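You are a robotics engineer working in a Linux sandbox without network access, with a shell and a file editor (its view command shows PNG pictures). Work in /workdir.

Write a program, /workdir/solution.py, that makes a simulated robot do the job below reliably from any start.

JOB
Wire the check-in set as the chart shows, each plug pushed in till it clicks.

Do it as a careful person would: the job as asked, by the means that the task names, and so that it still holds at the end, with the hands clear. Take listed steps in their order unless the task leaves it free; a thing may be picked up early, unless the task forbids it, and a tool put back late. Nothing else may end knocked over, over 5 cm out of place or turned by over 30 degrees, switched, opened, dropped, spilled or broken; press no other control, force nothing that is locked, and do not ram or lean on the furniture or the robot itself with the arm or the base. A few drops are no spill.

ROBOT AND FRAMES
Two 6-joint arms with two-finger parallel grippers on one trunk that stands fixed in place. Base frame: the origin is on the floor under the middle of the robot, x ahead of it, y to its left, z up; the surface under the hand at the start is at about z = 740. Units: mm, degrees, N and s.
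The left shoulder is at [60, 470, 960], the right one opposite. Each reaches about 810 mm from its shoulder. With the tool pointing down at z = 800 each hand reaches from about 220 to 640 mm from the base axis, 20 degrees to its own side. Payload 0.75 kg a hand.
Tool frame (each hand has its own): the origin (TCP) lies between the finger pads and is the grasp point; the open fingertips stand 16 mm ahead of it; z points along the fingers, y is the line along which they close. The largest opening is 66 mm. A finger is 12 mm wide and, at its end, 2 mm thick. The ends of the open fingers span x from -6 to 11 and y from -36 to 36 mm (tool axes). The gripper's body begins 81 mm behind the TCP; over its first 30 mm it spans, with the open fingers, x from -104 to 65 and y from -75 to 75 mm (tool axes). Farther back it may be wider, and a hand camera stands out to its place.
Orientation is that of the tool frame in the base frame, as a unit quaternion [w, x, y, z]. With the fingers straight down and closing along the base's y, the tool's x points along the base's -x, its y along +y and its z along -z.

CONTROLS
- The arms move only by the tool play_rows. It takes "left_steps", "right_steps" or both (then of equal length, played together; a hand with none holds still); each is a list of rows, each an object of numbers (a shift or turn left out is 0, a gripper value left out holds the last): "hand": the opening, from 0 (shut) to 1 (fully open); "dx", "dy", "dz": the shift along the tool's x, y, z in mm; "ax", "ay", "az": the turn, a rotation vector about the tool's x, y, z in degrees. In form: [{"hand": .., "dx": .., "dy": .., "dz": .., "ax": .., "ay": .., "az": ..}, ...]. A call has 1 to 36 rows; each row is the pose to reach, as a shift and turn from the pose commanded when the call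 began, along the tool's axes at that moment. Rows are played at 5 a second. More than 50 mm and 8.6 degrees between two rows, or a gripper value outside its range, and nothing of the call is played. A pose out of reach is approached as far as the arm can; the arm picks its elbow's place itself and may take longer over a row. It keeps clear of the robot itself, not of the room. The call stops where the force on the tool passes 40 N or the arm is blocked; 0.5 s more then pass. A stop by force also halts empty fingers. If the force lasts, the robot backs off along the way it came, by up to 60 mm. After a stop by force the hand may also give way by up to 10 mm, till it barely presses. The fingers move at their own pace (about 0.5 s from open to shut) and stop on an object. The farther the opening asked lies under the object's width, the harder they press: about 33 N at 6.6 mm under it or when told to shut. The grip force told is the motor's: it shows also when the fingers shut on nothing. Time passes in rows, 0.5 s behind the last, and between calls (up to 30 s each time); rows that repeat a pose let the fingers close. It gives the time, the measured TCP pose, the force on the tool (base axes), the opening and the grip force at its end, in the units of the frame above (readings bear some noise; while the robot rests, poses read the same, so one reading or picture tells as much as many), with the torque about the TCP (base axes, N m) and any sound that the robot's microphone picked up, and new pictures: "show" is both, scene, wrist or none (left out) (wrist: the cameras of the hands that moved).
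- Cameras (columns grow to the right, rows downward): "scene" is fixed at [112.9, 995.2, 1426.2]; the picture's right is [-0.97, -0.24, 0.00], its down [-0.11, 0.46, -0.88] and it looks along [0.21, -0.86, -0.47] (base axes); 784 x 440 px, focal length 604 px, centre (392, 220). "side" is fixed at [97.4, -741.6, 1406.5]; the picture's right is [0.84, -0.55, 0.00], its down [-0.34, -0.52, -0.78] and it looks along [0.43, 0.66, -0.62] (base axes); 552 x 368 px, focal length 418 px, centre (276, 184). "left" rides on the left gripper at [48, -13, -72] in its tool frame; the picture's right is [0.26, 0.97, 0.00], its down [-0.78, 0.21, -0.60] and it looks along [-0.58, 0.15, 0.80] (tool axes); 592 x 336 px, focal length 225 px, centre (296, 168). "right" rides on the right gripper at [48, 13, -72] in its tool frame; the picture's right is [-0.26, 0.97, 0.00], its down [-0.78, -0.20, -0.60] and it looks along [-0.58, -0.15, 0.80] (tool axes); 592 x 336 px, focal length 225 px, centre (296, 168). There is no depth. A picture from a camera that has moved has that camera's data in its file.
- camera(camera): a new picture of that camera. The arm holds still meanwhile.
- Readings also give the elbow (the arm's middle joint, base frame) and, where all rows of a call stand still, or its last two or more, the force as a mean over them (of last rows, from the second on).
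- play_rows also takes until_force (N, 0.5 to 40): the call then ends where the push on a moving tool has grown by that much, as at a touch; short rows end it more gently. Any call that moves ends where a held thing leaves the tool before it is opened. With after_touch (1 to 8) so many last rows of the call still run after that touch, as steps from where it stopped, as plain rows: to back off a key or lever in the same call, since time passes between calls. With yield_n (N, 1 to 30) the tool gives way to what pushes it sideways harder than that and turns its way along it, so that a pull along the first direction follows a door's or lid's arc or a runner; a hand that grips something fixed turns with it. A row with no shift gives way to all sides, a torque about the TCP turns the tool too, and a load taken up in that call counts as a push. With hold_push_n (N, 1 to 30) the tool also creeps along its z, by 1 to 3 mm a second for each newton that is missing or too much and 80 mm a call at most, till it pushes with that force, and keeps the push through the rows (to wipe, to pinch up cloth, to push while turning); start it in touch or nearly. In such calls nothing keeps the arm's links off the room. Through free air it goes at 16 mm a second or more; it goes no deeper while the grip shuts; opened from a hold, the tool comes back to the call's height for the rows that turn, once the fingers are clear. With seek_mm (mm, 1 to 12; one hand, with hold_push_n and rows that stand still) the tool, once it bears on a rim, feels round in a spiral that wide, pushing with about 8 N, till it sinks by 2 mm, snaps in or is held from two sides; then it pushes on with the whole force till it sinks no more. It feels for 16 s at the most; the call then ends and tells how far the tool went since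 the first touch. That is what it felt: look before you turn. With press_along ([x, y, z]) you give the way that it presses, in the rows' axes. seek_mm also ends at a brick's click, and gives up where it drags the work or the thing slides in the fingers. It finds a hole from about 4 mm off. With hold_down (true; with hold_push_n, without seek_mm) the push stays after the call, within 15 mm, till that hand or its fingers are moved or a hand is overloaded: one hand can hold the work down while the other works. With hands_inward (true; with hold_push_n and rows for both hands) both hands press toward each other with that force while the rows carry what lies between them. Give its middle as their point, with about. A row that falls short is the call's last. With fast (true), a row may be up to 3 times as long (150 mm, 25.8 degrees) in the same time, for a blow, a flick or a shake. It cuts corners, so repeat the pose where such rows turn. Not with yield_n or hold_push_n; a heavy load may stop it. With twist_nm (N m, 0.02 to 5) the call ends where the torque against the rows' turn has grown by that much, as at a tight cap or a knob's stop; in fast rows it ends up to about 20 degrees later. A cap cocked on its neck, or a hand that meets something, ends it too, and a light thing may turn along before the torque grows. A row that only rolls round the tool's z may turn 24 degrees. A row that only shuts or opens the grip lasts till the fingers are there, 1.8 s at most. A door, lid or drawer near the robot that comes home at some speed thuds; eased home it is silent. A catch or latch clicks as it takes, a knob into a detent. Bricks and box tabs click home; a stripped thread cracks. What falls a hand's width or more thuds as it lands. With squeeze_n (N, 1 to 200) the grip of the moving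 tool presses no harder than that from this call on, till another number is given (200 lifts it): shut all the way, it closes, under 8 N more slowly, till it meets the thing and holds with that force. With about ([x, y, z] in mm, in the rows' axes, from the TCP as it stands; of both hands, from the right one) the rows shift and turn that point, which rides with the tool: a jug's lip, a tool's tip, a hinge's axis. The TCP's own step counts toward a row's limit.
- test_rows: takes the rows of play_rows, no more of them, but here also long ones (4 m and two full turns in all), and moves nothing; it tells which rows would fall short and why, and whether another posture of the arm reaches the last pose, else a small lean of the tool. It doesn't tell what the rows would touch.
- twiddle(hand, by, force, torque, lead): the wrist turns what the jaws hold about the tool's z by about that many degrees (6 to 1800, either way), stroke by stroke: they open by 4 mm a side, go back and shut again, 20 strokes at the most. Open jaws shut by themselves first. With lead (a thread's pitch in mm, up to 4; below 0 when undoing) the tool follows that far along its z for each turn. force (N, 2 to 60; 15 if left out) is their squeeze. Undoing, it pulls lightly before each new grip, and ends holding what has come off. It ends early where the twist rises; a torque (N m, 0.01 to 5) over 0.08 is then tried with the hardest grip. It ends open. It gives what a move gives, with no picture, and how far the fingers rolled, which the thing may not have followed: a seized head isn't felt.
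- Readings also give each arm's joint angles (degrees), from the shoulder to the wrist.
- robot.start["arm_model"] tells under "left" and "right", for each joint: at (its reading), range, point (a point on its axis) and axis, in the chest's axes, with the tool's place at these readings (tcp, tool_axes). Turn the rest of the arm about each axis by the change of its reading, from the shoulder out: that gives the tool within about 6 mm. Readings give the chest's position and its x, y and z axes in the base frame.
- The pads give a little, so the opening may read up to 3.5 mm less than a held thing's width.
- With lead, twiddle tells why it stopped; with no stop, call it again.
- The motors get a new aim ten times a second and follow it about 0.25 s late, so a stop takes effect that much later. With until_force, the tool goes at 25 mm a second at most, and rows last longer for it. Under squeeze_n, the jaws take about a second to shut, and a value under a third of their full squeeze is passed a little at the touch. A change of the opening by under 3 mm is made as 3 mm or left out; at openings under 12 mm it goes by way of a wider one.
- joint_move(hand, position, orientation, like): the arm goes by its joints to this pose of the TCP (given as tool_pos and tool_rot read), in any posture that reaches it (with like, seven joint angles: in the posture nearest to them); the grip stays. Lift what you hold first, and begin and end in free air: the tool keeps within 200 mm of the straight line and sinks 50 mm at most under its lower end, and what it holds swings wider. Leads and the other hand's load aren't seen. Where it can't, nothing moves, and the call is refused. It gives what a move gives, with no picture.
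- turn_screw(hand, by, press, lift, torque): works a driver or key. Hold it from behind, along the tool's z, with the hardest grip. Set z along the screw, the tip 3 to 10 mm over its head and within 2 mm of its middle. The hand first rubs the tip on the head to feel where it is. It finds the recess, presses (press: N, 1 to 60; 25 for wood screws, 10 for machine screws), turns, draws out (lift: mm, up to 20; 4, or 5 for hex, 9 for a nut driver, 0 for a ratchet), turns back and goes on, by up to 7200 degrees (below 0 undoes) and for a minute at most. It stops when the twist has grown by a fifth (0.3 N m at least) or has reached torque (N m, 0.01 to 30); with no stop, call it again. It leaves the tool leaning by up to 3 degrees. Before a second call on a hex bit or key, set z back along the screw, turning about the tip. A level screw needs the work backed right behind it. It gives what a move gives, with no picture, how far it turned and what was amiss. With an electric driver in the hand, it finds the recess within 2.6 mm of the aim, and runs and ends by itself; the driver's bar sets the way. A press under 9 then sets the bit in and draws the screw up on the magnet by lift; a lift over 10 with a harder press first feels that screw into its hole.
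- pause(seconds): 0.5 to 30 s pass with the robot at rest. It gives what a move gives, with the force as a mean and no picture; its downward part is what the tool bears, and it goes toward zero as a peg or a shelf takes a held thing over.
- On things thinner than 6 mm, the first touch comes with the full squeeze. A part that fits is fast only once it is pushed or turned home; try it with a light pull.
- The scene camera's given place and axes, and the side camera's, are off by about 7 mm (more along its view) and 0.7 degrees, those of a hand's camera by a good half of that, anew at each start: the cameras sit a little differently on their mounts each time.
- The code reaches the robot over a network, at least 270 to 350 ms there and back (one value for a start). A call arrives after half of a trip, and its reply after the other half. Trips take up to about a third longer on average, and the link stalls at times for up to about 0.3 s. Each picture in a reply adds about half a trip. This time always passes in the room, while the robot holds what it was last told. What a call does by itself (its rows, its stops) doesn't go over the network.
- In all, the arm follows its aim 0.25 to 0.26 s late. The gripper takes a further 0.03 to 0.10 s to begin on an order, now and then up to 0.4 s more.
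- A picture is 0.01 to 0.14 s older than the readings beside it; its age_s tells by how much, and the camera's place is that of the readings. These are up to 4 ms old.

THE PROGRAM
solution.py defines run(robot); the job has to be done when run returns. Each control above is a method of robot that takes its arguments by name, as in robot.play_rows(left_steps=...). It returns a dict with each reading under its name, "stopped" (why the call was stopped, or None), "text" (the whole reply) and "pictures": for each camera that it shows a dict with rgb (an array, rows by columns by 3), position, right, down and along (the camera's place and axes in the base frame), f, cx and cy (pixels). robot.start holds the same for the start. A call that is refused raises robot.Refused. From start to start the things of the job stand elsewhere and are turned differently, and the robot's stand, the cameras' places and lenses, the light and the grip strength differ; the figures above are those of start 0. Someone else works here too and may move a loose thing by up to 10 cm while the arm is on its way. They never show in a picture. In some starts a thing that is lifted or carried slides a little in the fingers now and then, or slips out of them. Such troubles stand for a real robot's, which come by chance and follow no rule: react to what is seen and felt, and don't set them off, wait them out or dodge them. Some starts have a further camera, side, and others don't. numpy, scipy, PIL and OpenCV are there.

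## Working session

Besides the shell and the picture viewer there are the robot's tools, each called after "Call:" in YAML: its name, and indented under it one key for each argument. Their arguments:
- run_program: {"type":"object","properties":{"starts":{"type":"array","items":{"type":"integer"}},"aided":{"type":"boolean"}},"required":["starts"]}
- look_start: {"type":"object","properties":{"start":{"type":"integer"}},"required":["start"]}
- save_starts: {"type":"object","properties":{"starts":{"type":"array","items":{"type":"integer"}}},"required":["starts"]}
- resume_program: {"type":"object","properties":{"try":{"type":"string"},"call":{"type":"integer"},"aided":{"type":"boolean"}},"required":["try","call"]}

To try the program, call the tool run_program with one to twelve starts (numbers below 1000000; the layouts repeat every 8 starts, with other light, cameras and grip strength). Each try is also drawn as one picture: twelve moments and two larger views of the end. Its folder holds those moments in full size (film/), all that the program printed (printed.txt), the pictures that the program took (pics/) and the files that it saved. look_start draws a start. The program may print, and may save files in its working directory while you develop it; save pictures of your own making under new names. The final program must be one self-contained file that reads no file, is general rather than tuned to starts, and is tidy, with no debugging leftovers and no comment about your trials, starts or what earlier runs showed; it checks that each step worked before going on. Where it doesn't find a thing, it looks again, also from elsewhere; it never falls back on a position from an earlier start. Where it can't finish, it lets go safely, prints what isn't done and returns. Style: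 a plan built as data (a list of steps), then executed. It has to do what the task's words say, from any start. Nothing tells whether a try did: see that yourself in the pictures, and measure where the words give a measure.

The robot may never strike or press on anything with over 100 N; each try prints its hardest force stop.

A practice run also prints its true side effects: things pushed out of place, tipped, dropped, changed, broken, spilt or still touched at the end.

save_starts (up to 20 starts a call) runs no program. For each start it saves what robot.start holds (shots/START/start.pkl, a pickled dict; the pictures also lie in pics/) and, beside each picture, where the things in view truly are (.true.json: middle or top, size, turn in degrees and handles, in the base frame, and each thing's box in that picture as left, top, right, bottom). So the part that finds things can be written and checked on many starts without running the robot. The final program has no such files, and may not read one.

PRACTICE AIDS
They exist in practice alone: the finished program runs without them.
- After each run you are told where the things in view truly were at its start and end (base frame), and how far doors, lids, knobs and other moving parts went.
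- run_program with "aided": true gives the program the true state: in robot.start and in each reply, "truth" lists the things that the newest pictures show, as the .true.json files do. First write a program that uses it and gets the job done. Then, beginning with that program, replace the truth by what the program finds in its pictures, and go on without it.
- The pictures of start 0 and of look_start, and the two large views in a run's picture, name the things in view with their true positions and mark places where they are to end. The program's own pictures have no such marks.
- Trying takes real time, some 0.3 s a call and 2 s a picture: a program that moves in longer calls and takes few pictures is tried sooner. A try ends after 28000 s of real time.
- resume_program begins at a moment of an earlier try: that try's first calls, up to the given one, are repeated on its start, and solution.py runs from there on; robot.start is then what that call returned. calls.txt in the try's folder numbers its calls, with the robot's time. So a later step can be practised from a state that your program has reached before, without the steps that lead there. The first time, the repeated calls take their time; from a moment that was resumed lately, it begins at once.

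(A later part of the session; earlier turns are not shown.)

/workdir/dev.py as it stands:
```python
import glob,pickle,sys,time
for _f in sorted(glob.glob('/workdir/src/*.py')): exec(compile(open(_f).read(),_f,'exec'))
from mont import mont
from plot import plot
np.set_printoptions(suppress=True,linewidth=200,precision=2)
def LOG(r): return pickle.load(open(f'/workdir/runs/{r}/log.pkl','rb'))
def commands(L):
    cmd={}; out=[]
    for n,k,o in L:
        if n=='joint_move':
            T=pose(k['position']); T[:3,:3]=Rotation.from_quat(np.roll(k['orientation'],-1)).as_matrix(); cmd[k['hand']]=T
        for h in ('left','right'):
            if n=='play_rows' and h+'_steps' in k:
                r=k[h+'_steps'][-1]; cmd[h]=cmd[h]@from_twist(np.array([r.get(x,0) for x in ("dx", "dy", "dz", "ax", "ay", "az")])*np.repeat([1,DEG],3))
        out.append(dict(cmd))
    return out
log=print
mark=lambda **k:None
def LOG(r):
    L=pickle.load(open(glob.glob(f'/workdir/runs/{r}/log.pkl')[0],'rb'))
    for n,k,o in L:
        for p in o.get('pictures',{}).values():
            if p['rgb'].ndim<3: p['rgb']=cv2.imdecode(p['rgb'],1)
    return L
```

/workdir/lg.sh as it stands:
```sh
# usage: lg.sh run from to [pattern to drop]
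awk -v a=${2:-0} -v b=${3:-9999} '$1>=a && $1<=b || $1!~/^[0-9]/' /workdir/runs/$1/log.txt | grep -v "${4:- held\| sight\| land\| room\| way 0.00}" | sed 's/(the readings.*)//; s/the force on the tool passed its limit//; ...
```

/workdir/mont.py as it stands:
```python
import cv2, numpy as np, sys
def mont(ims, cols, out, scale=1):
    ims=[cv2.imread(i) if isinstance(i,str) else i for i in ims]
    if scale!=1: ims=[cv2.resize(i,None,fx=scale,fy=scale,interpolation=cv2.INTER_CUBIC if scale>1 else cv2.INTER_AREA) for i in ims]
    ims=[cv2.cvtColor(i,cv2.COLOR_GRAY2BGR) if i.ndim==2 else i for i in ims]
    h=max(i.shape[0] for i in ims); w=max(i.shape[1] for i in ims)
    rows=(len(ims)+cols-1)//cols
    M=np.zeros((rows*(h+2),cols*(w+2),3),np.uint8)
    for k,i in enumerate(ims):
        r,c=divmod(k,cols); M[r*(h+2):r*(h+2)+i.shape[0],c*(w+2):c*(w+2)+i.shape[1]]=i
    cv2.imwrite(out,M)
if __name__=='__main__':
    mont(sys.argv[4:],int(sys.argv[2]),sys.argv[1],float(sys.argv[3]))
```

```bash
cd /workdir && cat src/d_plug.py x_dev.py; cat see.py
```

```text
# ---------------------------------------------------------------------------
# Plugs. A plug's frame lies in the middle of its body, x toward its nose, z toward its contacts.
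# ---------------------------------------------------------------------------

def rounded_block(half_sizes, radius):
    corner = block([0, 1], [0, 1], [0, 1])[1:]
    corner = np.array(half_sizes) - radius + radius * corner / np.linalg.norm(corner, axis=1)[:, None]
    return np.concatenate([corner * signs for signs in block([-1, 1], [-1, 1], [-1, 1])])


def ring(x, radius):
    return np.array([[x, radius * np.cos(a), radius * np.sin(a)] for a in np.arange(0, 360, 22.5) * DEG])


BODY = rounded_block([13.8, 7.5, 7.0], 2.0)
BOOT = np.r_[ring(-13.8, 4.8), ring(-23.5, 3.0)]
NOSE = block([13.8, 25.0], [-5.8, 5.8], [-4.0, 4.0])
PLUG = [BODY, BOOT, NOSE]
TIP = np.array([25.0, 0, 0])
SEAT_DEPTH = 11.0  # how far the tip is in when the plug has clicked
LEAD_LENGTH = 390
LEAD_SPAN = 305  # the farthest that a lead's plugs lie apart without pulling at each other
LYING = TABLE + 7
TOP = lattice(np.arange(-330, 100, 2), np.arange(-560, 561, 2), LYING)  # where a plug may lie

# Name: its chroma, and a mix of red, green and blue in which it stands out.
COLOURS = {
    "blue": ((-0.58, 0.8), (-0.8, -0.1, 1.0)),
    "red": ((1.25, -0.05), (1.0, -0.7, -0.4)),
    "green": ((-0.85, -0.5), (-0.7, 1.0, -0.3)),
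    "yellow": ((0.12, -0.95), (0.45, 0.4, -1.0)),
}


@dataclass(eq=False)
class Plug:
    colour: str
    pose: np.ndarray
    doubt: np.ndarray = None  # the covariance of its place


def plugged(socket, depth=SEAT_DEPTH):
    """The pose of a plug whose tip is that deep in a socket."""
    return socket_pose(socket) @ pose([depth, 0, 0] - TIP)


def chroma(rgb):
    logs = np.log(rgb + 10)
    return logs[..., ::2] - logs[..., 1:2]


def colour_masks(view):
    """For each colour, the pixels that have it; the table's own tint is the reference."""
    tints = chroma(cv2.GaussianBlur(view.picture.rgb, (0, 0), 0.8))
    table = lattice(np.arange(-260, -20, 8), np.arange(-480, 480, 8), TABLE)
    seen = view.at(view.free, table) > 0.99
    if seen.sum() > 30:
        tints = tints - np.median(view.at(tints, table)[seen], axis=0)
    strength = np.linalg.norm(tints, axis=2)
    masks = {}
    for colour, (tint, _) in COLOURS.items():
        full = np.linalg.norm(tint)
        along = tints @ np.float32(tint / full)
        masks[colour] = (along > 0.45 * full) & (along > 0.85 * strength) & view.free
    return masks


def fit_plug(picture, free, colour, prior, covariance, reaches):
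    """Refine a plug's pose in the camera's frame by its outline.

    Gives the pose, its covariance and the share of the outline in view that was found.
    """
    image = np.maximum(picture.rgb @ np.float32(COLOURS[colour][1]), 0)
    T, uncertainty, share = prior, covariance, 0.0
    for reach in reaches:
        points, pixels, normals, _ = picture.outline(T, [BODY, BOOT], 1.5)
        shown = (sample(free, pixels) > 0.99) & (points[:, 0] > BOOT[:, 0].min() + 0.1)
        if shown.sum() < 12:
            return prior, covariance, 0.0
        offset, slope = find_edges(image, pixels, normals, reach)
        good = shown & (slope > 4)
        T, uncertainty, errors = fit_pose(picture, T, points[good], (pixels + offset[:, None] * normals)[good],
                                          normals[good, None] * 2.5 / reach, prior, covariance)
        share = np.sum(errors < 1.3) / shown.sum()
    return T, uncertainty, share


def likeness(view, mask, place, shifts):
    """How much a colour mask looks like a plug at a place, for each of some shifts in the plug's frame.

    The mask is 1 where the colour is, -1 where it is not and 0 where the view is blocked.
    """
    picture, T = view.picture, view.T @ place
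    scale = picture.f / max(T[2, 3], 40)
    points, pixels, normals, _ = picture.outline(T, [BODY, BOOT], 2 * scale)
    rim = points[:, 0] > BOOT[:, 0].min() + 0.1
    if rim.sum() < 22:
        return np.zeros(len(shifts))
    moves = (picture.project(apply(T, shifts)) - picture.project(T[:3, 3]))[:, None]
    inner, outer = (sample(mask, (pixels + k * normals)[rim] + moves) for k in (-2 * scale, 1.5 + 1.5 * scale))
    tail, core, nose = (sample(mask, picture.project(apply(T, part)) + moves) for part in (
        block([-26, -23, -20], [0], [0]), block([-9, -3, 3, 9], [-4, 0, 4], [0]), block([22, 24], [-2, 0, 2], [2])))
    edge = (np.maximum(inner, 0) * np.maximum(-outer, 0)).mean(axis=1) / (0.25 + 0.75 * abs(inner * outer).mean(axis=1))
    return edge * (core >= 0).mean(axis=1) + 0.075 * (tail.mean(axis=1) - nose.mean(axis=1) - 2)


def find_plugs(view, masks, colour, hints):
    """The plugs of one colour that lie on the table, the clearest first; hints are likely places."""
    free = view.free & ~widen(np.any([mask for name, mask in masks.items() if name != colour], axis=0), 1)
    mask = np.float32(free * np.where(masks[colour], 1, -1))
    width = 2 * cv2.distanceTransform((view.at(mask, TOP) > 0).astype(np.uint8), cv2.DIST_L2, 5)
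    width = cv2.blur(width, (3, 3))
    spots = []
    while width.max() > 4 and len(spots) < 10:
        spots.append(TOP[np.unravel_index(width.argmax(), width.shape)])
        width[np.linalg.norm(TOP - spots[-1], axis=2) < 15] = 0
    shifts = block(np.arange(-12, 13, 2), np.arange(-4, 5, 2), [0])
    found = []
    for spot in spots + [hint for hint in hints if all(np.linalg.norm(hint - spot) > 5 for spot in spots)]:
        scores = np.array([likeness(view, mask, pose(spot, yaw), shifts) for yaw in range(0, 360, 12)])
        turn, shift = np.unravel_index(scores.argmax(), scores.shape)
        if scores.max() < 0.35:
            continue
        guess = view.T @ pose(spot, 12 * turn) @ pose(shifts[shift])
        T, _, share = fit_plug(view.picture, free, colour, guess, spread([4, 4, 2], [4, 3, 10]),
                               (6, 4, 2, 2) if guess[2, 3] < 190 else (3, 2))
        place = inv(view.T) @ T
        score = likeness(view, mask, place, np.zeros((1, 3)))[0]
        if score > 0.45 and share > 0.6:
            found.append((score + share, place))
    plugs = []
    for _, place in sorted(found, key=lambda item: -item[0]):
        if all(distance(place, plug.pose) > 14 for plug in plugs):
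            plugs.append(Plug(colour, place))
            plugs[-1].score = _  # DEV
    return plugs


def settle_range(plug, view, earlier):
    """A picture tells a plug's bearing well and its range poorly: take that from the table or an earlier sight."""
    place = plug.pose[:3, 3]
    ray = place - inv(view.T)[:3, 3]
    expected, doubt = np.r_[place[:2], LYING], np.diag([50, 50, 1.5]) ** 2
    for old in earlier:
        if old.doubt is not None and np.linalg.norm(np.cross(old.pose[:3, 3] - place, ray)) < 4 * np.linalg.norm(ray):
            expected, doubt = old.pose[:3, 3], old.doubt + 0.5 * np.eye(3)
    gain = doubt @ np.linalg.inv(doubt + 0.04 ** 2 * np.outer(ray, ray) + 0.005 ** 2 * (ray @ ray) * np.eye(3))
    plug.pose[:3, 3], plug.doubt = expected + gain @ (place - expected), doubt - gain @ doubt


def cable_path(one, other):
    """Points of the curve that a lead takes between two plug poses, seen from above."""
    t = np.linspace(0, 1, 60)[:, None]
    for reach in range(20, 400, 10):
        a, b, c, d = (apply(end, [-back, 0, 0])[:2] for end, back in ((one, 0), (one, reach), (other, reach), (other, 0)))
        path = (1 - t) ** 3 * a + 3 * t * (1 - t) ** 2 * b + 3 * t ** 2 * (1 - t) * c + t ** 3 * d
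        if np.linalg.norm(np.diff(path, axis=0), axis=1).sum() > LEAD_LENGTH:
            break
    return path


# ---------------------------------------------------------------------------
# Reading the chart
# ---------------------------------------------------------------------------

def assign(scores, choices):
    """One choice for each row of scores, none twice, and how far that leads the next best way."""
    ranked = sorted(((scores[range(len(order)), order].sum(), order)
                     for order in itertools.permutations(range(len(choices)))), reverse=True)
    return [choices[i] for i in ranked[0][1]], ranked[0][0] - ranked[1][0]


def read_chart(view):
    """The chart's rows as (device, colour, port), or None if it can't be read with certainty."""
    picture, form = view.picture, draw_chart()
    planes = [view.T @ pose([x, 0, 0]) @ CHART for x in range(-40, 41, 20)]
    _, T = search(picture, view.free, form, planes, 12, (150, 30))
    T, _, tiles = align(picture, view.free, form, T, spread(15, 4), (8, 3, 2))
    if tiles < 20:
        return None
    layers, to_space = form.shrink(4)
    rows, columns = np.indices(layers.shape[:2])
    face, sheet = np.dstack([columns, rows, np.ones_like(rows)]) @ to_space[:3].T, View(picture, view.free, T)
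    shown, rgb = sheet.at(view.free, face) > 0.99, sheet.at(picture.rgb, face)
    real = detail(rgb.mean(axis=2), shown, 0.5, 6)

    def field(u, v, half_width, half_height):
        (column, row), = np.round(form.pixels(u, v) / form.scale).astype(int)
        return np.s_[row - half_height:row + half_height, column - half_width:column + half_width]

    def match(model, u, v, half_width, half_height):
        return cv2.matchTemplate(real[field(u, v, half_width + 3, half_height + 3)],
                                 model[field(u, v, half_width, half_height)], cv2.TM_CCOEFF_NORMED).max()

    if min(shown[field(u, v, half, 12)].mean() for v in CHART_ROWS for u, half in ((-126, 50), (164.5, 16))) < 0.85:
        return None
    devices = [name for name in SOCKETS if name in BOXES]
    ports = [name for name in SOCKETS if name not in BOXES]
    models = [detail(draw_chart([name] * 4, [port] * 4).shrink(4)[0][..., 0], np.ones(shown.shape), 1.5, 6)
              for name, port in zip(devices, ports)]
    tints = (chroma(rgb) - np.median(chroma(rgb[shown]), axis=0)) * shown[..., None]
    bars = np.array([tints[field(35, v, 80, 2)].mean(axis=(0, 1)) for v in CHART_ROWS])
    columns, leads = zip(
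        assign(np.array([[match(model, -126, v, 61, 8) for model in models] for v in CHART_ROWS]), devices),
        assign(bars @ np.array([tint for tint, _ in COLOURS.values()]).T, list(COLOURS)),
        assign(np.array([[match(model, 164.5, v, 19, 19) for model in models] for v in CHART_ROWS]), ports))
    log('chart', tiles, np.array(leads))  # DEV
    return list(zip(*columns)) if min(leads) > 0.12 else None




import pickle, time, traceback
np.set_printoptions(suppress=True,linewidth=200,precision=1)
class Rec:
    def __init__(s,r): s.r=r; s.start=r.start; s.Refused=r.Refused; s.log=[('start',{},r.start)]; s.lines=[]
    def __getattr__(s,n):
        def f(**k):
            o=getattr(s.r,n)(**k); s.log.append((n,k,o))
            if o.get('heard') not in (None,'snap'): log('HEARD',o['heard'])
            return o
        return f
def mark(**k): REC.log[-1][1].update(pickle.loads(pickle.dumps({a:[(p.colour,p.pose,getattr(p,'score',0)) for p in b] if a=='plugs' else b for a,b in k.items()})))
def log(*a):
    f=lambda x: '%.2f'%x if isinstance(x,(float,np.floating)) else '%s%s%s'%(x.colour,x.pose[:3,3],angles(x.pose).round().astype(int)) if isinstance(x,Plug) else str(x)
    l='%d %s'%(len(REC.log)-1,' '.join(map(f,a))); REC.lines.append(l)
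    if a and isinstance(a[0],str) and a[0] in ('TROUBLE','STOP','HEARD','NOTE') and sum(1 for x in REC.lines if x.split()[1:2] in (['TROUBLE'],['STOP'],['HEARD']))<7: print(l[:110])
_run=run
def run(robot):
    global REC
    REC=Rec(robot); t=time.process_time()
    try: _run(REC)
    except Exception: print(traceback.format_exc()[-700:]); REC.lines.append(traceback.format_exc())
    finally:
        for n,k,o in REC.log:
            for p in o.get('pictures',{}).values(): p['rgb']=cv2.imencode('.png',np.asarray(p['rgb']))[1]
        pickle.dump(REC.log,open('log.pkl','wb')); open('log.txt','w').write('\n'.join(REC.lines)+'\ncpu %.0f\n'%(time.process_time()-t))
from dev import *
L=LOG(sys.argv[1]); ims=[]; mode=sys.argv[2]
x0,y0,w,hh,z,cols={'z':(236,70,120,130,2.5,4),'m':(196,10,200,180,1.5,4),'f':(0,0,592,336,1,2)}[mode]
for i in map(int,sys.argv[3:]):
    while not L[i][2].get('pictures'): i-=1
    n,k,o=L[i]; h=list(o['pictures'])[0]; pic=Picture(o['pictures'][h]); M=[k['mount'] for n,k,o in L if k.get('h')==h][0]
    c=pic.rgb[y0:y0+hh,x0:x0+w,::-1]; c=255*(c/max(c.max(),100))**.75
    im=cv2.resize(c.astype(np.uint8),None,fx=z,fy=z,interpolation=cv2.INTER_CUBIC)
    def dot(uv,c):
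        for u in uv: cv2.circle(im,tuple(np.round((u-[x0,y0]+.5)*z-.5).astype(int)),int(z>2),c,-1)
    if k.get('held') is not None: dot(pic.outline(M@k['held'],PLUG,4)[1],(255,255,0))
    for c,P,s in k.get('plugs',[]): dot(pic.outline(M@inv(k['tool'])@P,PLUG,3)[1],(255,0,255))
    if 'tool' in k:
        for s in SOCKETS: dot(pic.project(apply(M@inv(k['tool'])@socket_pose(s),block([0],[-6.5,6.5],[-4.7,4.7]))),(0,255,0))
    cv2.putText(im,str(i),(5,20),0,.6,(255,0,255)); ims.append(im)
mont(ims,min(cols,len(ims)),'v/a.png')
```

```bash
cd /workdir && cat src/a_geom.py src/c_fing.py; cat dev.py
```

```text
import contextlib
import functools
import itertools
from dataclasses import dataclass

import cv2
import numpy as np
from scipy.spatial.transform import Rotation

# ---------------------------------------------------------------------------
# Poses (4 x 4 matrices, mm) and cameras
# ---------------------------------------------------------------------------

DEG = np.pi / 180


def pose(position=(0, 0, 0), yaw=0.0, pitch=0.0, roll=0.0):
    """A pose from a place and angles in degrees; a positive pitch dips the x axis."""
    T = np.eye(4)
    T[:3, :3] = Rotation.from_euler("ZYX", [yaw, pitch, roll], degrees=True).as_matrix()
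    T[:3, 3] = position
    return T


def angles(T):
    """Yaw, pitch and roll of a pose, in degrees."""
    return Rotation.from_matrix(T[:3, :3]).as_euler("ZYX", degrees=True)


def inv(T):
    out = np.eye(4)
    out[:3, :3] = T[:3, :3].T
    out[:3, 3] = -T[:3, :3].T @ T[:3, 3]
    return out


def apply(T, points):
    return np.asarray(points, float) @ T[:3, :3].T + T[:3, 3]


def from_twist(twist):
    """A pose from a shift (mm) and a rotation vector (radians)."""
    T = np.eye(4)
    T[:3, :3] = cv2.Rodrigues(np.asarray(twist[3:], float))[0]
    T[:3, 3] = twist[:3]
    return T


def to_twist(T):
    return np.r_[T[:3, 3], Rotation.from_matrix(T[:3, :3]).as_rotvec()]


def spread(mm, degrees):
    """The covariance of a twist with these standard deviations."""
    return np.diag(np.r_[np.broadcast_to(mm, 3), np.broadcast_to(degrees, 3) * DEG] ** 2)


def block(xs, ys, zs):
    return np.array(list(itertools.product(xs, ys, zs)), float)


def lattice(xs, ys, z):
    return block(xs, ys, [z]).reshape(len(xs), len(ys), 3)


def level(T):
    return pose(T[:3, 3], yaw=angles(T)[0])


def distance(a, b):
    return np.linalg.norm(a[:3, 3] - b[:3, 3])


class Picture:
    """A picture with its lens. Points are given in the camera's own frame."""

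    def __init__(self, data):
        self.rgb = np.asarray(data["rgb"], np.float32)
        self.grey = self.rgb.mean(axis=2)
        self.shape = self.grey.shape
        self.f = float(data["f"])
        self.centre = np.array([data["cx"] - 0.5, data["cy"] - 0.5])
        self.in_base = pose(data["position"])
        axes = np.column_stack([data["right"], data["down"], data["along"]])
        self.in_base[:3, :3] = Rotation.from_matrix(axes).as_matrix()

    def project(self, points):
        return self.f * points[..., :2] / np.maximum(points[..., 2:], 2.0) + self.centre

    def rays(self, pixels):
        flat = (np.asarray(pixels, float) - self.centre) / self.f
        return np.concatenate([flat, np.ones_like(flat[..., :1])], axis=-1)

    def cover(self, T, solids, grow=0):
        """The pixels hidden by convex solids whose frame has the pose T in the camera's."""
        mask = np.zeros(self.shape, np.uint8)
        for solid in solids:
            points = apply(T, solid)
            if points[:, 2].max() > 2:
                hull = cv2.convexHull(np.round(self.project(points) * 4).astype(np.int32))
                cv2.fillConvexPoly(mask, hull, 1, shift=2)
        return widen(mask, grow)

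    def outline(self, T, solids, step=2.0):
        """Points along the outer outline of convex solids: in 3-D, as pixels, their normals and solids."""
        hulls = []
        for solid in solids:
            pixels = self.project(apply(T, solid))
            order = cv2.convexHull(pixels.astype(np.float32), returnPoints=False)[:, 0]
            sides = np.roll(pixels[order], -1, axis=0) - pixels[order]
            lengths = np.linalg.norm(sides, axis=1) + 1e-9
            normals = sides[:, ::-1] * [1, -1] / lengths[:, None]
            hulls.append((solid[order], lengths, normals, (normals * pixels[order]).sum(axis=1)))
        found = []
        for index, (corners, lengths, normals, _) in enumerate(hulls):
            run = np.r_[0, np.cumsum(np.minimum(lengths, 600))]
            at = np.interp(np.arange(step / 2, run[-1], step), run, np.arange(len(run)))
            side, part = at.astype(int), (at % 1)[:, None]
            points = corners[side] * (1 - part) + np.roll(corners, -1, axis=0)[side] * part
            pixels = self.project(apply(T, points))
            keep = np.all((pixels > 2) & (pixels < np.array(self.shape[::-1]) - 3), axis=1)
            for other, (_, _, walls, offsets) in enumerate(hulls):
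                if other != index:
                    keep &= (pixels @ walls.T - offsets).max(axis=1) > 1.0
            found.append((points[keep], pixels[keep], normals[side][keep], np.full(keep.sum(), index)))
        return [np.concatenate(parts) for parts in zip(*found)]


@dataclass
class View:
    """A picture, the pixels that the hand leaves free, and the set's pose in the camera's frame."""

    picture: Picture
    free: np.ndarray
    T: np.ndarray

    def at(self, image, points):
        return sample(image, self.picture.project(apply(self.T, points)))


def widen(mask, pixels):
    disc = cv2.getStructuringElement(cv2.MORPH_ELLIPSE, (2 * pixels + 1,) * 2)
    return cv2.dilate(mask.astype(np.uint8), disc) > 0


def sample(image, pixels):
    """An image's values at a list or a grid of pixels; zero outside it."""
    pixels = np.asarray(pixels, np.float32)
    if not pixels.size:
        return np.zeros(pixels.shape[:-1] + image.shape[2:], np.float32)
    grid = np.clip(pixels if pixels.ndim == 3 else pixels[:, None], -9, 9999)
    values = cv2.remap(image.astype(np.float32, copy=False), grid, None, cv2.INTER_LINEAR)
    return values if pixels.ndim == 3 else values[:, 0]


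def find_edges(image, pixels, normals, reach):
    """Where an image falls most steeply along each normal: the offset in pixels and the slope."""
    steps = np.arange(-reach - 1.5, reach + 1.6, 0.5)
    lines = pixels[:, None] + steps[:, None] * normals[:, None]
    aside = (normals[:, ::-1] * [1, -1])[:, None]
    profile = sum(sample(image, lines + k * aside) for k in (-1, 0, 1)) / 3
    slope = (profile[:, :-4] - profile[:, 4:]) / 2
    best = np.argmax(slope[:, 1:-1] * (1 - 0.4 * (steps[3:-3] / reach) ** 2), axis=1) + 1
    before, peak, after = (slope[np.arange(len(best)), best + k] for k in (-1, 0, 1))
    fine = np.clip((after - before) / np.maximum(2 * (2 * peak - before - after), 1e-9), -1, 1)
    return steps[best + 2] + 0.5 * fine, peak


def fit_pose(picture, T, points, pixels, weights, prior, covariance):
    """Robustly refine T, the pose of a thing in the camera's frame, so that its points fall on the pixels.

    Each weight (1 x 2 or 2 x 2) turns a pixel error into standard deviations; the covariance is
    that of the prior pose, in the thing's frame. Gives the pose, its covariance and each point's error.
    """
    stiffness = np.linalg.inv(covariance)
    hessian = stiffness
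    for _ in range(6):
        seen = apply(T, points)
        depth = np.maximum(seen[:, 2], 2.0)
        lens = np.zeros((len(points), 2, 3))
        lens[:, 0, 0] = lens[:, 1, 1] = picture.f / depth
        lens[:, :, 2] = -picture.f * seen[:, :2] / depth[:, None] ** 2
        shift = weights @ lens @ T[:3, :3]
        jacobian = np.concatenate([shift, np.cross(points[:, None], shift)], axis=2)
        error = (weights @ (pixels - picture.project(seen))[..., None])[..., 0]
        trust = 1 / (1 + (error ** 2).sum(axis=1) / 3)
        hessian = stiffness + np.einsum("n,nki,nkj->ij", trust, jacobian, jacobian)
        pull = np.einsum("n,nki,nk->i", trust, jacobian, error) + stiffness @ to_twist(inv(T) @ prior)
        T = T @ from_twist(np.linalg.solve(hessian, pull))
    error = (weights @ (pixels - picture.project(apply(T, points)))[..., None])[..., 0]
    return T, np.linalg.inv(hessian), np.linalg.norm(error, axis=1)


def tool_pose(reading, side):
    w, x, y, z = reading[side + "_tool_rot"]
    T = pose(reading[side + "_tool_pos"])
    T[:3, :3] = Rotation.from_quat([x, y, z, w]).as_matrix()
    return T


# ---------------------------------------------------------------------------
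# The fingers in the hand's own camera
# ---------------------------------------------------------------------------

FULL_OPENING = 66.0
PAD = np.array([3.0, 0, 10.0])  # where a plug's middle is held, in the tool frame
FINGER_TIP = np.r_[block([-0.6, 9.0], [0, 1.83], [15.6]),
                   [[-21.7, 5.7, -42], [-21.7, 8.7, -42], [20.6, 6.3, -42], [20.6, 27.1, -42]]]
FINGER_KNUCKLE = np.array([[17.95 + 10.2 * np.cos(a), y, z + 10.2 * np.sin(a)]
                           for a in np.linspace(-100, 100, 11) * DEG for y, z in ((7.0, -51.2), (26.1, -49.9))])
FINGER_ROOT = np.r_[block([-21.7, 18], [6.3, 24], [-42]), block([-25, 18], [8.5, 24], [-70])]


def fingers(opening, parts=(FINGER_TIP, FINGER_KNUCKLE, FINGER_ROOT)):
    """Both fingers as convex solids in the tool frame."""
    return [(part + [0, opening / 2, 0]) * [1, sign, 1] for part in parts for sign in (1, -1)]


def fit_fingers(shots, stated):
    """The tool's pose in its camera's frame, from the dark fingers' outline in (picture, opening) pairs.

    Also gives the share of the fingertips' outline that was found where it should be.
    """
    def contrast(T):
        total = 0.0
        for (picture, _), (points, _, normals, part) in zip(shots, outlines):
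            pixels = picture.project(apply(T, points[part < 2]))
            inner, outer = (sample(picture.grey, pixels + k * normals[part < 2]) for k in (-4, 4))
            total += np.clip(outer - inner, 0, 60).sum()
        return total

    outlines = [picture.outline(stated, fingers(opening), 8) for picture, opening in shots]
    offsets = block(np.arange(-8, 9, 2), np.arange(-10, 11, 2), np.arange(-12, 13, 3))
    T = max((pose(offset) @ stated for offset in offsets), key=contrast)
    for reach in (16, 10, 6, 3, 3):
        found, expected = [], 0
        for picture, opening in shots:
            points, pixels, normals, part = picture.outline(T, fingers(opening), 4)
            offset, slope = find_edges(-picture.grey, pixels, normals, reach)
            good = (slope > 8) & (part < 4)
            found.append([a[good] for a in (points, pixels + offset[:, None] * normals, normals, part)])
            expected += (part < 2).sum()
        points, pixels, normals, part = (np.concatenate(parts) for parts in zip(*found))
        T, _, errors = fit_pose(shots[0][0], T, points, pixels, normals[:, None] * 4 / reach, stated, spread(5, 0.25))
    return T, np.sum((errors < 1.5) & (part < 2)) / expected


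import glob,pickle,sys,time
for _f in sorted(glob.glob('/workdir/src/*.py')): exec(compile(open(_f).read(),_f,'exec'))
from mont import mont
from plot import plot
np.set_printoptions(suppress=True,linewidth=200,precision=2)
def LOG(r): return pickle.load(open(f'/workdir/runs/{r}/log.pkl','rb'))
def commands(L):
    cmd={}; out=[]
    for n,k,o in L:
        if n=='joint_move':
            T=pose(k['position']); T[:3,:3]=Rotation.from_quat(np.roll(k['orientation'],-1)).as_matrix(); cmd[k['hand']]=T
        for h in ('left','right'):
            if n=='play_rows' and h+'_steps' in k:
                r=k[h+'_steps'][-1]; cmd[h]=cmd[h]@from_twist(np.array([r.get(x,0) for x in ("dx", "dy", "dz", "ax", "ay", "az")])*np.repeat([1,DEG],3))
        out.append(dict(cmd))
    return out
log=print
mark=lambda **k:None
def LOG(r):
    L=pickle.load(open(glob.glob(f'/workdir/runs/{r}/log.pkl')[0],'rb'))
    for n,k,o in L:
        for p in o.get('pictures',{}).values():
            if p['rgb'].ndim<3: p['rgb']=cv2.imdecode(p['rgb'],1)
    return L
```

View /workdir/runs/011_start1/film.png

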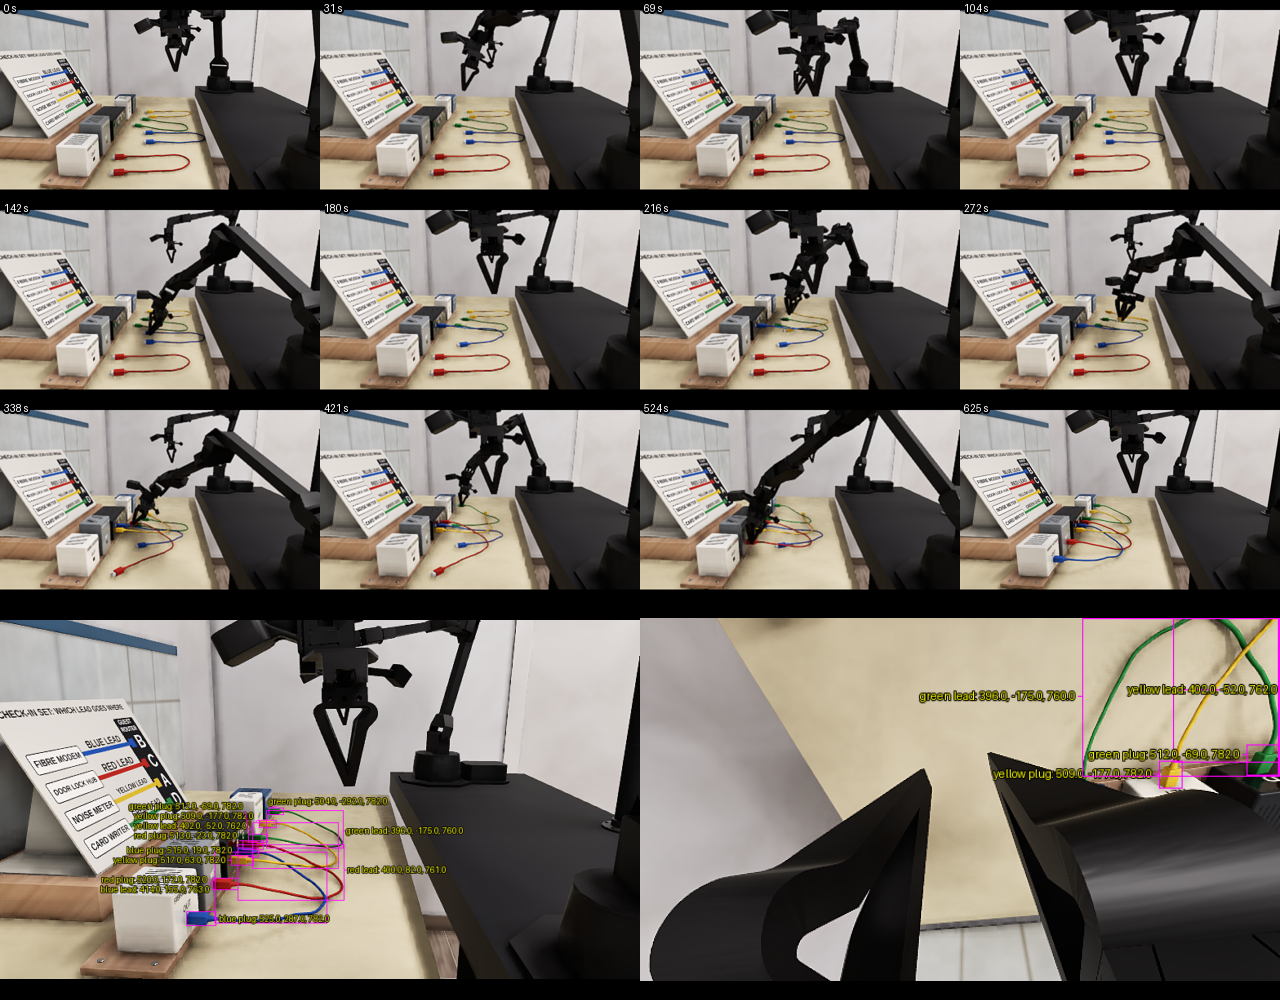

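Call:
run_program:
  starts: [0,2,3,4,5,6,7]

```text
start 0: the program ran to its end; ended at 672 s after 252 calls; force stops 0; side effects: none; picture: runs/012_start0/film.png
truly, at the start (base frame, mm): blue lead middle [344.0, 101.0, 743.0]; blue plug middle [476.0, 86.0, 747.0], turned -116.0 degrees; blue plug middle [437.0, 5.0, 747.0], turned -116.0 degrees; red lead middle [355.0, 282.0, 743.0]; red plug middle [478.0, 232.0, 747.0], turned -132.0 degrees; red plug middle [418.0, 165.0, 747.0], turned -132.0 degrees; yellow lead middle [310.0, -294.0, 745.0]; yellow plug middle [432.0, -347.0, 747.0], turned -134.0 degrees; yellow plug middle [368.0, -411.0, 747.0], turned -132.0 degrees; green lead middle [310.0, -273.0, 745.0]; green plug middle [401.0, -176.0, 747.0], turned -64.0 degrees; green plug middle [442.0, -256.0, 748.0], turned -63.0 degrees
truly, at the end (base frame, mm): blue lead middle [438.0, 53.0, 759.0]; blue plug middle [565.0, 177.0, 782.0], turned -99.0 degrees; blue plug middle [517.0, -85.0, 782.0], turned -101.0 degrees; red lead middle [425.0, 11.0, 759.0]; red plug middle [545.0, 65.0, 782.0], turned -101.0 degrees; red plug middle [508.0, -129.0, 782.0], turned -101.0 degrees; yellow lead middle [394.0, -139.0, 762.0]; yellow plug middle [525.0, -43.0, 782.0], turned -99.0 degrees; yellow plug middle [480.0, -279.0, 783.0], turned -101.0 degrees; green lead middle [368.0, -262.0, 761.0]; green plug middle [500.0, -172.0, 782.0], turned -99.0 degrees; green plug middle [459.0, -392.0, 782.0], turned -101.0 degrees
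152 TROUBLE the plug is not where it was
160 TROUBLE the plug is not where it was
170 TROUBLE the fingers don't hold the plug alone
197 TROUBLE the fingers don't hold the plug alone
missing []

start 2: the program ran to its end; ended at 733 s after 289 calls; force stops 1, the hardest at 40 N; side effects: none; picture: runs/012_start2/film.png
truly, at the start (base frame, mm): blue lead middle [330.0, 134.0, 738.0]; blue plug middle [447.0, 197.0, 742.0], turned -81.0 degrees; blue plug middle [461.0, 108.0, 742.0], turned -81.0 degrees; red lead middle [317.0, 275.0, 738.0]; red plug middle [436.0, 332.0, 742.0], turned -84.0 degrees; red plug middle [445.0, 242.0, 742.0], turned -84.0 degrees; yellow lead middle [371.0, -271.0, 738.0]; yellow plug middle [439.0, -157.0, 742.0], turned -50.0 degrees; yellow plug middle [496.0, -226.0, 742.0], turned -50.0 degrees; green lead middle [353.0, -106.0, 738.0]; green plug middle [429.0, 3.0, 742.0], turned -55.0 degrees; green plug middle [481.0, -71.0, 742.0], turned -55.0 degrees
truly, at the end (base frame, mm): blue lead middle [400.0, 192.0, 759.0]; blue plug middle [491.0, 338.0, 778.0], turned -83.0 degrees; blue plug middle [520.0, 72.0, 777.0], turned -84.0 degrees; red lead middle [398.0, 118.0, 755.0]; red plug middle [504.0, 224.0, 777.0], turned -86.0 degrees; red plug middle [524.0, 28.0, 777.0], turned -85.0 degrees; yellow lead middle [417.0, -15.0, 759.0]; yellow plug middle [515.0, 115.0, 777.0], turned -83.0 degrees; yellow plug middle [540.0, -124.0, 777.0], turned -85.0 degrees; green lead middle [428.0, -138.0, 756.0]; green plug middle [529.0, -16.0, 777.0], turned -83.0 degrees; green plug middle [552.0, -238.0, 777.0], turned -85.0 degrees
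193 STOP stopped in row 4 (left hand): the force on the tool passed its limit at 40 N (the readings are from a
241 TROUBLE the plug won't go into the socket
missing []

start 3: the program ran to its end; ended at 820 s after 307 calls; force stops 2, the hardest at 41 N; side effects: none; picture: runs/012_start3/film.png
truly, at the start (base frame, mm): blue lead middle [328.0, 77.0, 742.0]; blue plug middle [456.0, 110.0, 746.0], turned -95.0 degrees; blue plug middle [448.0, 20.0, 746.0], turned -95.0 degrees; red lead middle [268.0, 194.0, 742.0]; red plug middle [386.0, 255.0, 746.0], turned -83.0 degrees; red plug middle [398.0, 166.0, 746.0], turned -83.0 degrees; yellow lead middle [280.0, -153.0, 745.0]; yellow plug middle [410.0, -228.0, 746.0], turned -132.0 degrees; yellow plug middle [300.0, -276.0, 746.0], turned -145.0 degrees; green lead middle [281.0, -133.0, 743.0]; green plug middle [390.0, -66.0, 746.0], turned -81.0 degrees; green plug middle [417.0, -152.0, 746.0], turned -84.0 degrees
truly, at the end (base frame, mm): blue lead middle [440.0, 90.0, 763.0]; blue plug middle [559.0, 232.0, 781.0], turned -94.0 degrees; blue plug middle [526.0, -32.0, 781.0], turned -98.0 degrees; red lead middle [421.0, 50.0, 761.0]; red plug middle [545.0, 119.0, 781.0], turned -97.0 degrees; red plug middle [520.0, -76.0, 781.0], turned -98.0 degrees; yellow lead middle [417.0, -67.0, 765.0]; yellow plug middle [531.0, 11.0, 780.0], turned -98.0 degrees; green lead middle [389.0, -216.0, 759.0]; green plug middle [515.0, -120.0, 781.0], turned -97.0 degrees; green plug middle [487.0, -342.0, 781.0], turned -98.0 degrees
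188 TROUBLE the plug is not where it was
244 TROUBLE the plug is not where it was
254 STOP stopped in row 5 (right hand): the force on the tool passed its limit at 41 N (the readings are from 
254 TROUBLE the fingers can't get down to the plug
262 TROUBLE the plug is not where it was
271 STOP stopped in row 9 (right hand): the force on the tool passed its limit at 40 N (the readings are from 
missing []

start 4: the program ran to its end; ended at 658 s after 250 calls; force stops 0; side effects: none; picture: runs/012_start4/film.png
truly, at the start (base frame, mm): blue lead middle [330.0, 158.0, 743.0]; blue plug middle [478.0, 177.0, 745.0], turned -98.0 degrees; blue plug middle [411.0, 48.0, 745.0], turned -118.0 degrees; red lead middle [281.0, 249.0, 742.0]; red plug middle [348.0, 347.0, 745.0], turned -51.0 degrees; red plug middle [369.0, 340.0, 745.0], turned -27.0 degrees; yellow lead middle [293.0, -164.0, 741.0]; yellow plug middle [410.0, -101.0, 745.0], turned -82.0 degrees; yellow plug middle [423.0, -191.0, 745.0], turned -82.0 degrees; green lead middle [349.0, 58.0, 741.0]; green plug middle [459.0, 141.0, 745.0], turned -73.0 degrees; green plug middle [478.0, 44.0, 745.0], turned -74.0 degrees
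truly, at the end (base frame, mm): blue lead middle [412.0, 212.0, 759.0]; blue plug middle [503.0, 362.0, 780.0], turned -83.0 degrees; blue plug middle [529.0, 96.0, 780.0], turned -86.0 degrees; red lead middle [408.0, 205.0, 752.0]; red plug middle [514.0, 248.0, 780.0], turned -84.0 degrees; red plug middle [459.0, 309.0, 745.0], turned -14.0 degrees; yellow lead middle [428.0, 9.0, 760.0]; yellow plug middle [526.0, 139.0, 780.0], turned -83.0 degrees; yellow plug middle [551.0, -100.0, 780.0], turned -84.0 degrees; green lead middle [435.0, 63.0, 751.0]; green plug middle [539.0, 9.0, 781.0], turned -85.0 degrees; green plug middle [525.0, 40.0, 745.0], turned -85.0 degrees
31 TROUBLE the plug is not where it was
161 TROUBLE the plug is not where it was
209 TROUBLE the fingers don't hold the plug alone
213 TROUBLE the plug lies out of reach
214 TROUBLE the plug lies out of reach
215 TROUBLE the plug lies out of reach
missing ['C', 'CARD WRITER']

start 5: the program ran to its end; ended at 747 s after 274 calls; force stops 0; side effects: none; picture: runs/012_start5/film.png
truly, at the start (base frame, mm): blue lead middle [325.0, -22.0, 747.0]; blue plug middle [428.0, 61.0, 750.0], turned -71.0 degrees; blue plug middle [458.0, -24.0, 750.0], turned -72.0 degrees; red lead middle [308.0, 285.0, 746.0]; red plug middle [433.0, 329.0, 750.0], turned -90.0 degrees; red plug middle [432.0, 239.0, 750.0], turned -90.0 degrees; yellow lead middle [312.0, -257.0, 746.0]; yellow plug middle [392.0, -151.0, 750.0], turned -57.0 degrees; yellow plug middle [441.0, -227.0, 750.0], turned -57.0 degrees; green lead middle [352.0, 53.0, 746.0]; green plug middle [474.0, 105.0, 750.0], turned -87.0 degrees; green plug middle [479.0, 16.0, 750.0], turned -87.0 degrees
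truly, at the end (base frame, mm): blue lead middle [397.0, 195.0, 766.0]; blue plug middle [483.0, 352.0, 784.0], turned -82.0 degrees; blue plug middle [512.0, 87.0, 784.0], turned -84.0 degrees; red lead middle [393.0, 148.0, 764.0]; red plug middle [496.0, 239.0, 785.0], turned -84.0 degrees; red plug middle [517.0, 43.0, 785.0], turned -85.0 degrees; yellow lead middle [410.0, -4.0, 764.0]; yellow plug middle [507.0, 130.0, 785.0], turned -82.0 degrees; yellow plug middle [533.0, -108.0, 785.0], turned -86.0 degrees; green lead middle [421.0, -122.0, 763.0]; green plug middle [522.0, -1.0, 785.0], turned -84.0 degrees; green plug middle [545.0, -223.0, 785.0], turned -87.0 degrees
114 TROUBLE the fingers don't hold the plug alone
161 TROUBLE the plug is not where it was
174 TROUBLE the fingers don't hold the plug alone
missing []

start 6: the program ran to its end; ended at 624 s after 242 calls; force stops 0; side effects: none; picture: runs/012_start6/film.png
truly, at the start (base frame, mm): blue lead middle [341.0, 22.0, 739.0]; blue plug middle [474.0, 34.0, 742.0], turned -105.0 degrees; blue plug middle [451.0, -53.0, 742.0], turned -105.0 degrees; red lead middle [387.0, 183.0, 739.0]; red plug middle [520.0, 174.0, 742.0], turned -113.0 degrees; red plug middle [484.0, 92.0, 742.0], turned -113.0 degrees; yellow lead middle [265.0, -202.0, 740.0]; yellow plug middle [398.0, -199.0, 742.0], turned -108.0 degrees; yellow plug middle [369.0, -285.0, 742.0], turned -109.0 degrees; green lead middle [305.0, -174.0, 739.0]; green plug middle [436.0, -151.0, 742.0], turned -100.0 degrees; green plug middle [421.0, -240.0, 742.0], turned -100.0 degrees; wiring chart middle [781.0, -186.0, 928.0], turned -103.0 degrees
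truly, at the end (base frame, mm): blue lead middle [437.0, 52.0, 759.0]; blue plug middle [570.0, 160.0, 778.0], turned -104.0 degrees; blue plug middle [511.0, -101.0, 777.0], turned -104.0 degrees; red lead middle [410.0, -19.0, 756.0]; red plug middle [545.0, 48.0, 777.0], turned -103.0 degrees; red plug middle [501.0, -144.0, 777.0], turned -104.0 degrees; yellow lead middle [386.0, -150.0, 757.0]; yellow plug middle [520.0, -59.0, 777.0], turned -101.0 degrees; yellow plug middle [467.0, -293.0, 777.0], turned -104.0 degrees; green lead middle [356.0, -271.0, 755.0]; green plug middle [491.0, -187.0, 777.0], turned -103.0 degrees; green plug middle [441.0, -405.0, 777.0], turned -103.0 degrees
66 TROUBLE row 3 steps farther than a row can; nothing moved
107 STOP stopped in row 2 (right hand): the arm was blocked; the commanded pose is now the measured one [-8.2 
missing []

start 7: the program ran to its end; ended at 1719 s after 680 calls; force stops 17, the hardest at 40 N; side effects: none; picture: runs/012_start7/film.png
truly, at the start (base frame, mm): blue lead middle [281.0, 70.0, 736.0]; blue plug middle [411.0, 29.0, 739.0], turned -127.0 degrees; blue plug middle [348.0, -43.0, 740.0], turned -127.0 degrees; red lead middle [343.0, 215.0, 735.0]; red plug middle [475.0, 211.0, 739.0], turned -112.0 degrees; red plug middle [442.0, 127.0, 739.0], turned -112.0 degrees; yellow lead middle [268.0, -287.0, 735.0]; yellow plug middle [396.0, -252.0, 739.0], turned -95.0 degrees; yellow plug middle [388.0, -342.0, 739.0], turned -95.0 degrees; green lead middle [335.0, -56.0, 735.0]; green plug middle [468.0, -60.0, 739.0], turned -112.0 degrees; green plug middle [434.0, -144.0, 739.0], turned -112.0 degrees
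truly, at the end (base frame, mm): blue lead middle [425.0, 95.0, 755.0]; blue plug middle [544.0, 226.0, 775.0], turned -96.0 degrees; blue plug middle [516.0, -40.0, 774.0], turned -97.0 degrees; red lead middle [418.0, 55.0, 752.0]; red plug middle [532.0, 112.0, 774.0], turned -97.0 degrees; red plug middle [512.0, -83.0, 774.0], turned -98.0 degrees; yellow lead middle [471.0, -116.0, 749.0]; yellow plug middle [491.0, -7.0, 742.0], turned -126.0 degrees; yellow plug middle [496.0, -237.0, 774.0], turned -94.0 degrees; green lead middle [384.0, -223.0, 752.0]; green plug middle [507.0, -128.0, 774.0], turned -95.0 degrees; green plug middle [484.0, -350.0, 774.0], turned -97.0 degrees
91 TROUBLE the arm can't go that way
111 STOP None [  2.5   3.7 -10.8   1.4   3.1   1.3]
121 TROUBLE the arm can't go that way
139 STOP None [  2.6   3.4 -10.5   1.3   3.1   1.7]
140 STOP stopped in row 2 (left hand): the force on the tool passed its limit at 40 N (the readings are from a
160 STOP stopped in row 6 (left hand): the force on the tool passed its limit at 40 N (the readings are from a
missing ['A']
```

```bash
cd /workdir && sh lg.sh 012_start7 0 260
```

```text
6 mount [ 51.1 -12.3 -60.4] 0.92
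8 set 0.45 74
13 mount [ 52.2 12.6 -70.9] 0.92
15 set 0.31 6
16 set 0.38 89
23 chart 141 [0.8 0.9 0.4]
23 [('FIBRE MODEM', 'blue', 'B'), ('DOOR LOCK HUB', 'red', 'C'), ('NOISE METER', 'yellow', 'A'), ('CARD WRITER', 'green', 'D')]
31 blue[-126.1 81.1 -34.8][-34 5 -5] blue[-181.4 2.5 -34.6][-30 1 -4] red[-104.9 181.2 -35. ][-17 2 -3] red[-79.5 267.8 -34.6][-17 0 -1] green[-60.3 -2.5 -34.4][-18 4 -3]
31 order 0.85 ['NOISE METER', 'A', 'CARD WRITER', 'D', 'B', 'C', 'DOOR LOCK HUB', 'FIBRE MODEM']
33 NOISE METER yellow[-110.2 -290.7 -34.6][ 1 0 -2] direct 0.48 right 32
43 lined [-4.2 1.3 1. ]
46 lined [-2.9 1.6 0.4]
49 lined [-5.2 0.8 0.3]
50 push 2 [ 5.9 0.3 -0.1] [-13.8, -6.6, 6.8] None
51 push 9 [ 8.7 0. -0. ] [-18.3, -5.7, 8.1] None
52 push 16 [11.2 0.2 0.1] [-18.0, -4.1, 5.1] snap
56 A yellow[ -65.4 -198. -34.6][-54 1 3] direct inf left 27
56 rest 2.27 [-190. 60. -34.5] 10.00
57 way 0.11 [ 0. -5. 0.] 237
72 A yellow[-186.3 69.5 -34.5][46 -1 2] direct 0.23 left 32
82 lined [-4.2 -1.1 0.4]
85 lined [-4.6 -0.6 2.3]
88 lined [-4.8 -1.4 1.9]
91 lined [-4.6 -0.9 0.9]
91 TROUBLE the arm can't go that way
98 A yellow[-54.8 64.2 -33.9][ 4 -3 -2] direct 0.26 left 37
109 lined [-6.3 -0.5 -0.3]
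110 push 2 [ 3.1 -2.5 -1.3] [-18.4, 17.4, 3.8] None
111 STOP None [ 2.5 3.7 -10.8 1.4 3.1 1.3]
111 push 9 [ 3.2 -2.6 -1.5] [1.4, -9.6, 4.7] None
115 lined [-3.3 -0.2 2.5]
118 lined [-3.7 -0.8 3.7]
121 lined [-3.5 -0.6 1.4]
121 TROUBLE the arm can't go that way
127 A yellow[-59.6 67.3 -34. ][ 8 -4 -4] direct 0.26 left 37
137 lined [-3.9 -0.5 0.3]
138 push 2 [ 3.2 -2. -0.6] [-18.4, 17.4, 3.1] None
139 STOP None [ 2.6 3.4 -10.5 1.3 3.1 1.7]
139 push 9 [ 3.1 -2.6 -2.5] [-11.3, 2.4, 3.5] None
140 STOP stopped in row 2 (left hand): at 40 N ; the commanded pose is now the measured one [-0.1 -1.8 0.7 0.1 -1.2 -0.2]
143 lined [-5.7 -2.3 4.8]
146 lined [-4.5 -1. 1.6]
147 push 2 [ 3.1 -5.3 0.2] [-20.4, 18.6, 3.6] None
148 push 9 [ 3.3 -8.5 -1.9] [-28.0, 23.0, 3.2] None
152 lined [-3.2 1.7 2.6]
155 lined [-5. 0.1 1.1]
158 lined [-3.6 0.8 1.8]
159 push 2 [ 3.8 -1.5 -0.7] [-18.6, 18.9, 3.7] None
160 STOP stopped in row 6 (left hand): at 40 N ; the commanded pose is now the measured one [ 2.7 -1. -1.5 1.6 -2.1 0.1]
160 push 9 [ 3.5 -2.8 -1.6] [-4.0, 3.8, -0.8] None
164 lined [-5.1 -2.9 2.9]
167 lined [-5.2 -3. 2.3]
170 lined [-3.9 -1.7 2.8]
173 lined [-4.6 -2.8 2.4]
174 push 2 [ 2.6 -7.6 -1.4] [-18.6, 19.3, 3.0] None
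175 push 9 [ 2.8 -10. -3.4] [-27.6, 23.3, 3.4] None
179 lined [-4.6 -1.2 -0.1]
182 lined [-3.3 -0.9 -0.3]
183 push 2 [ 3.8 -2.4 -1.2] [-20.8, 21.3, 6.4] None
184 STOP stopped in row 6 (left hand): at 40 N ; the commanded pose is now the measured one [ 2.5 -0.9 -1.5 2. -2.3 0.2]
184 push 9 [ 3.6 -2.5 -2. ] [5.4, -8.0, -1.1] None
188 lined [-5.8 -1.5 3.7]
191 lined [-4.1 -2.1 3.7]
194 lined [-2.9 -0.7 4.9]
197 lined [-4.2 -1.6 3.9]
198 push 2 [ 3.9 -2.5 -0.7] [-21.6, 21.9, 4.9] None
199 STOP stopped in row 6 (left hand): at 40 N ; the commanded pose is now the measured one [ 2.6 -0.7 -1.8 1.9 -2.5 0.1]
199 push 9 [ 3.7 -2.5 -1.1] [0.7, -1.8, 0.9] None
201 TROUBLE the plug won't go into the socket
208 A yellow[-57.1 64.7 -34. ][ 4 -3 -6] direct 0.26 left 37
218 lined [-3.7 -0.1 0.4]
218 TROUBLE the arm can't go that way
225 A yellow[-59. 65.3 -34. ][ 5 -4 -6] direct 0.26 left 37
235 lined [-4.8 -0. 0.4]
235 TROUBLE the arm can't go that way
242 A yellow[-60.1 69. -33.8][ 7 -3 -7] direct 0.26 left 37
253 lined [-4.8 -1.4 0.9]
256 lined [-5. -0.1 2.1]
259 lined [-6.3 -1.4 1.6]
cpu 114
```

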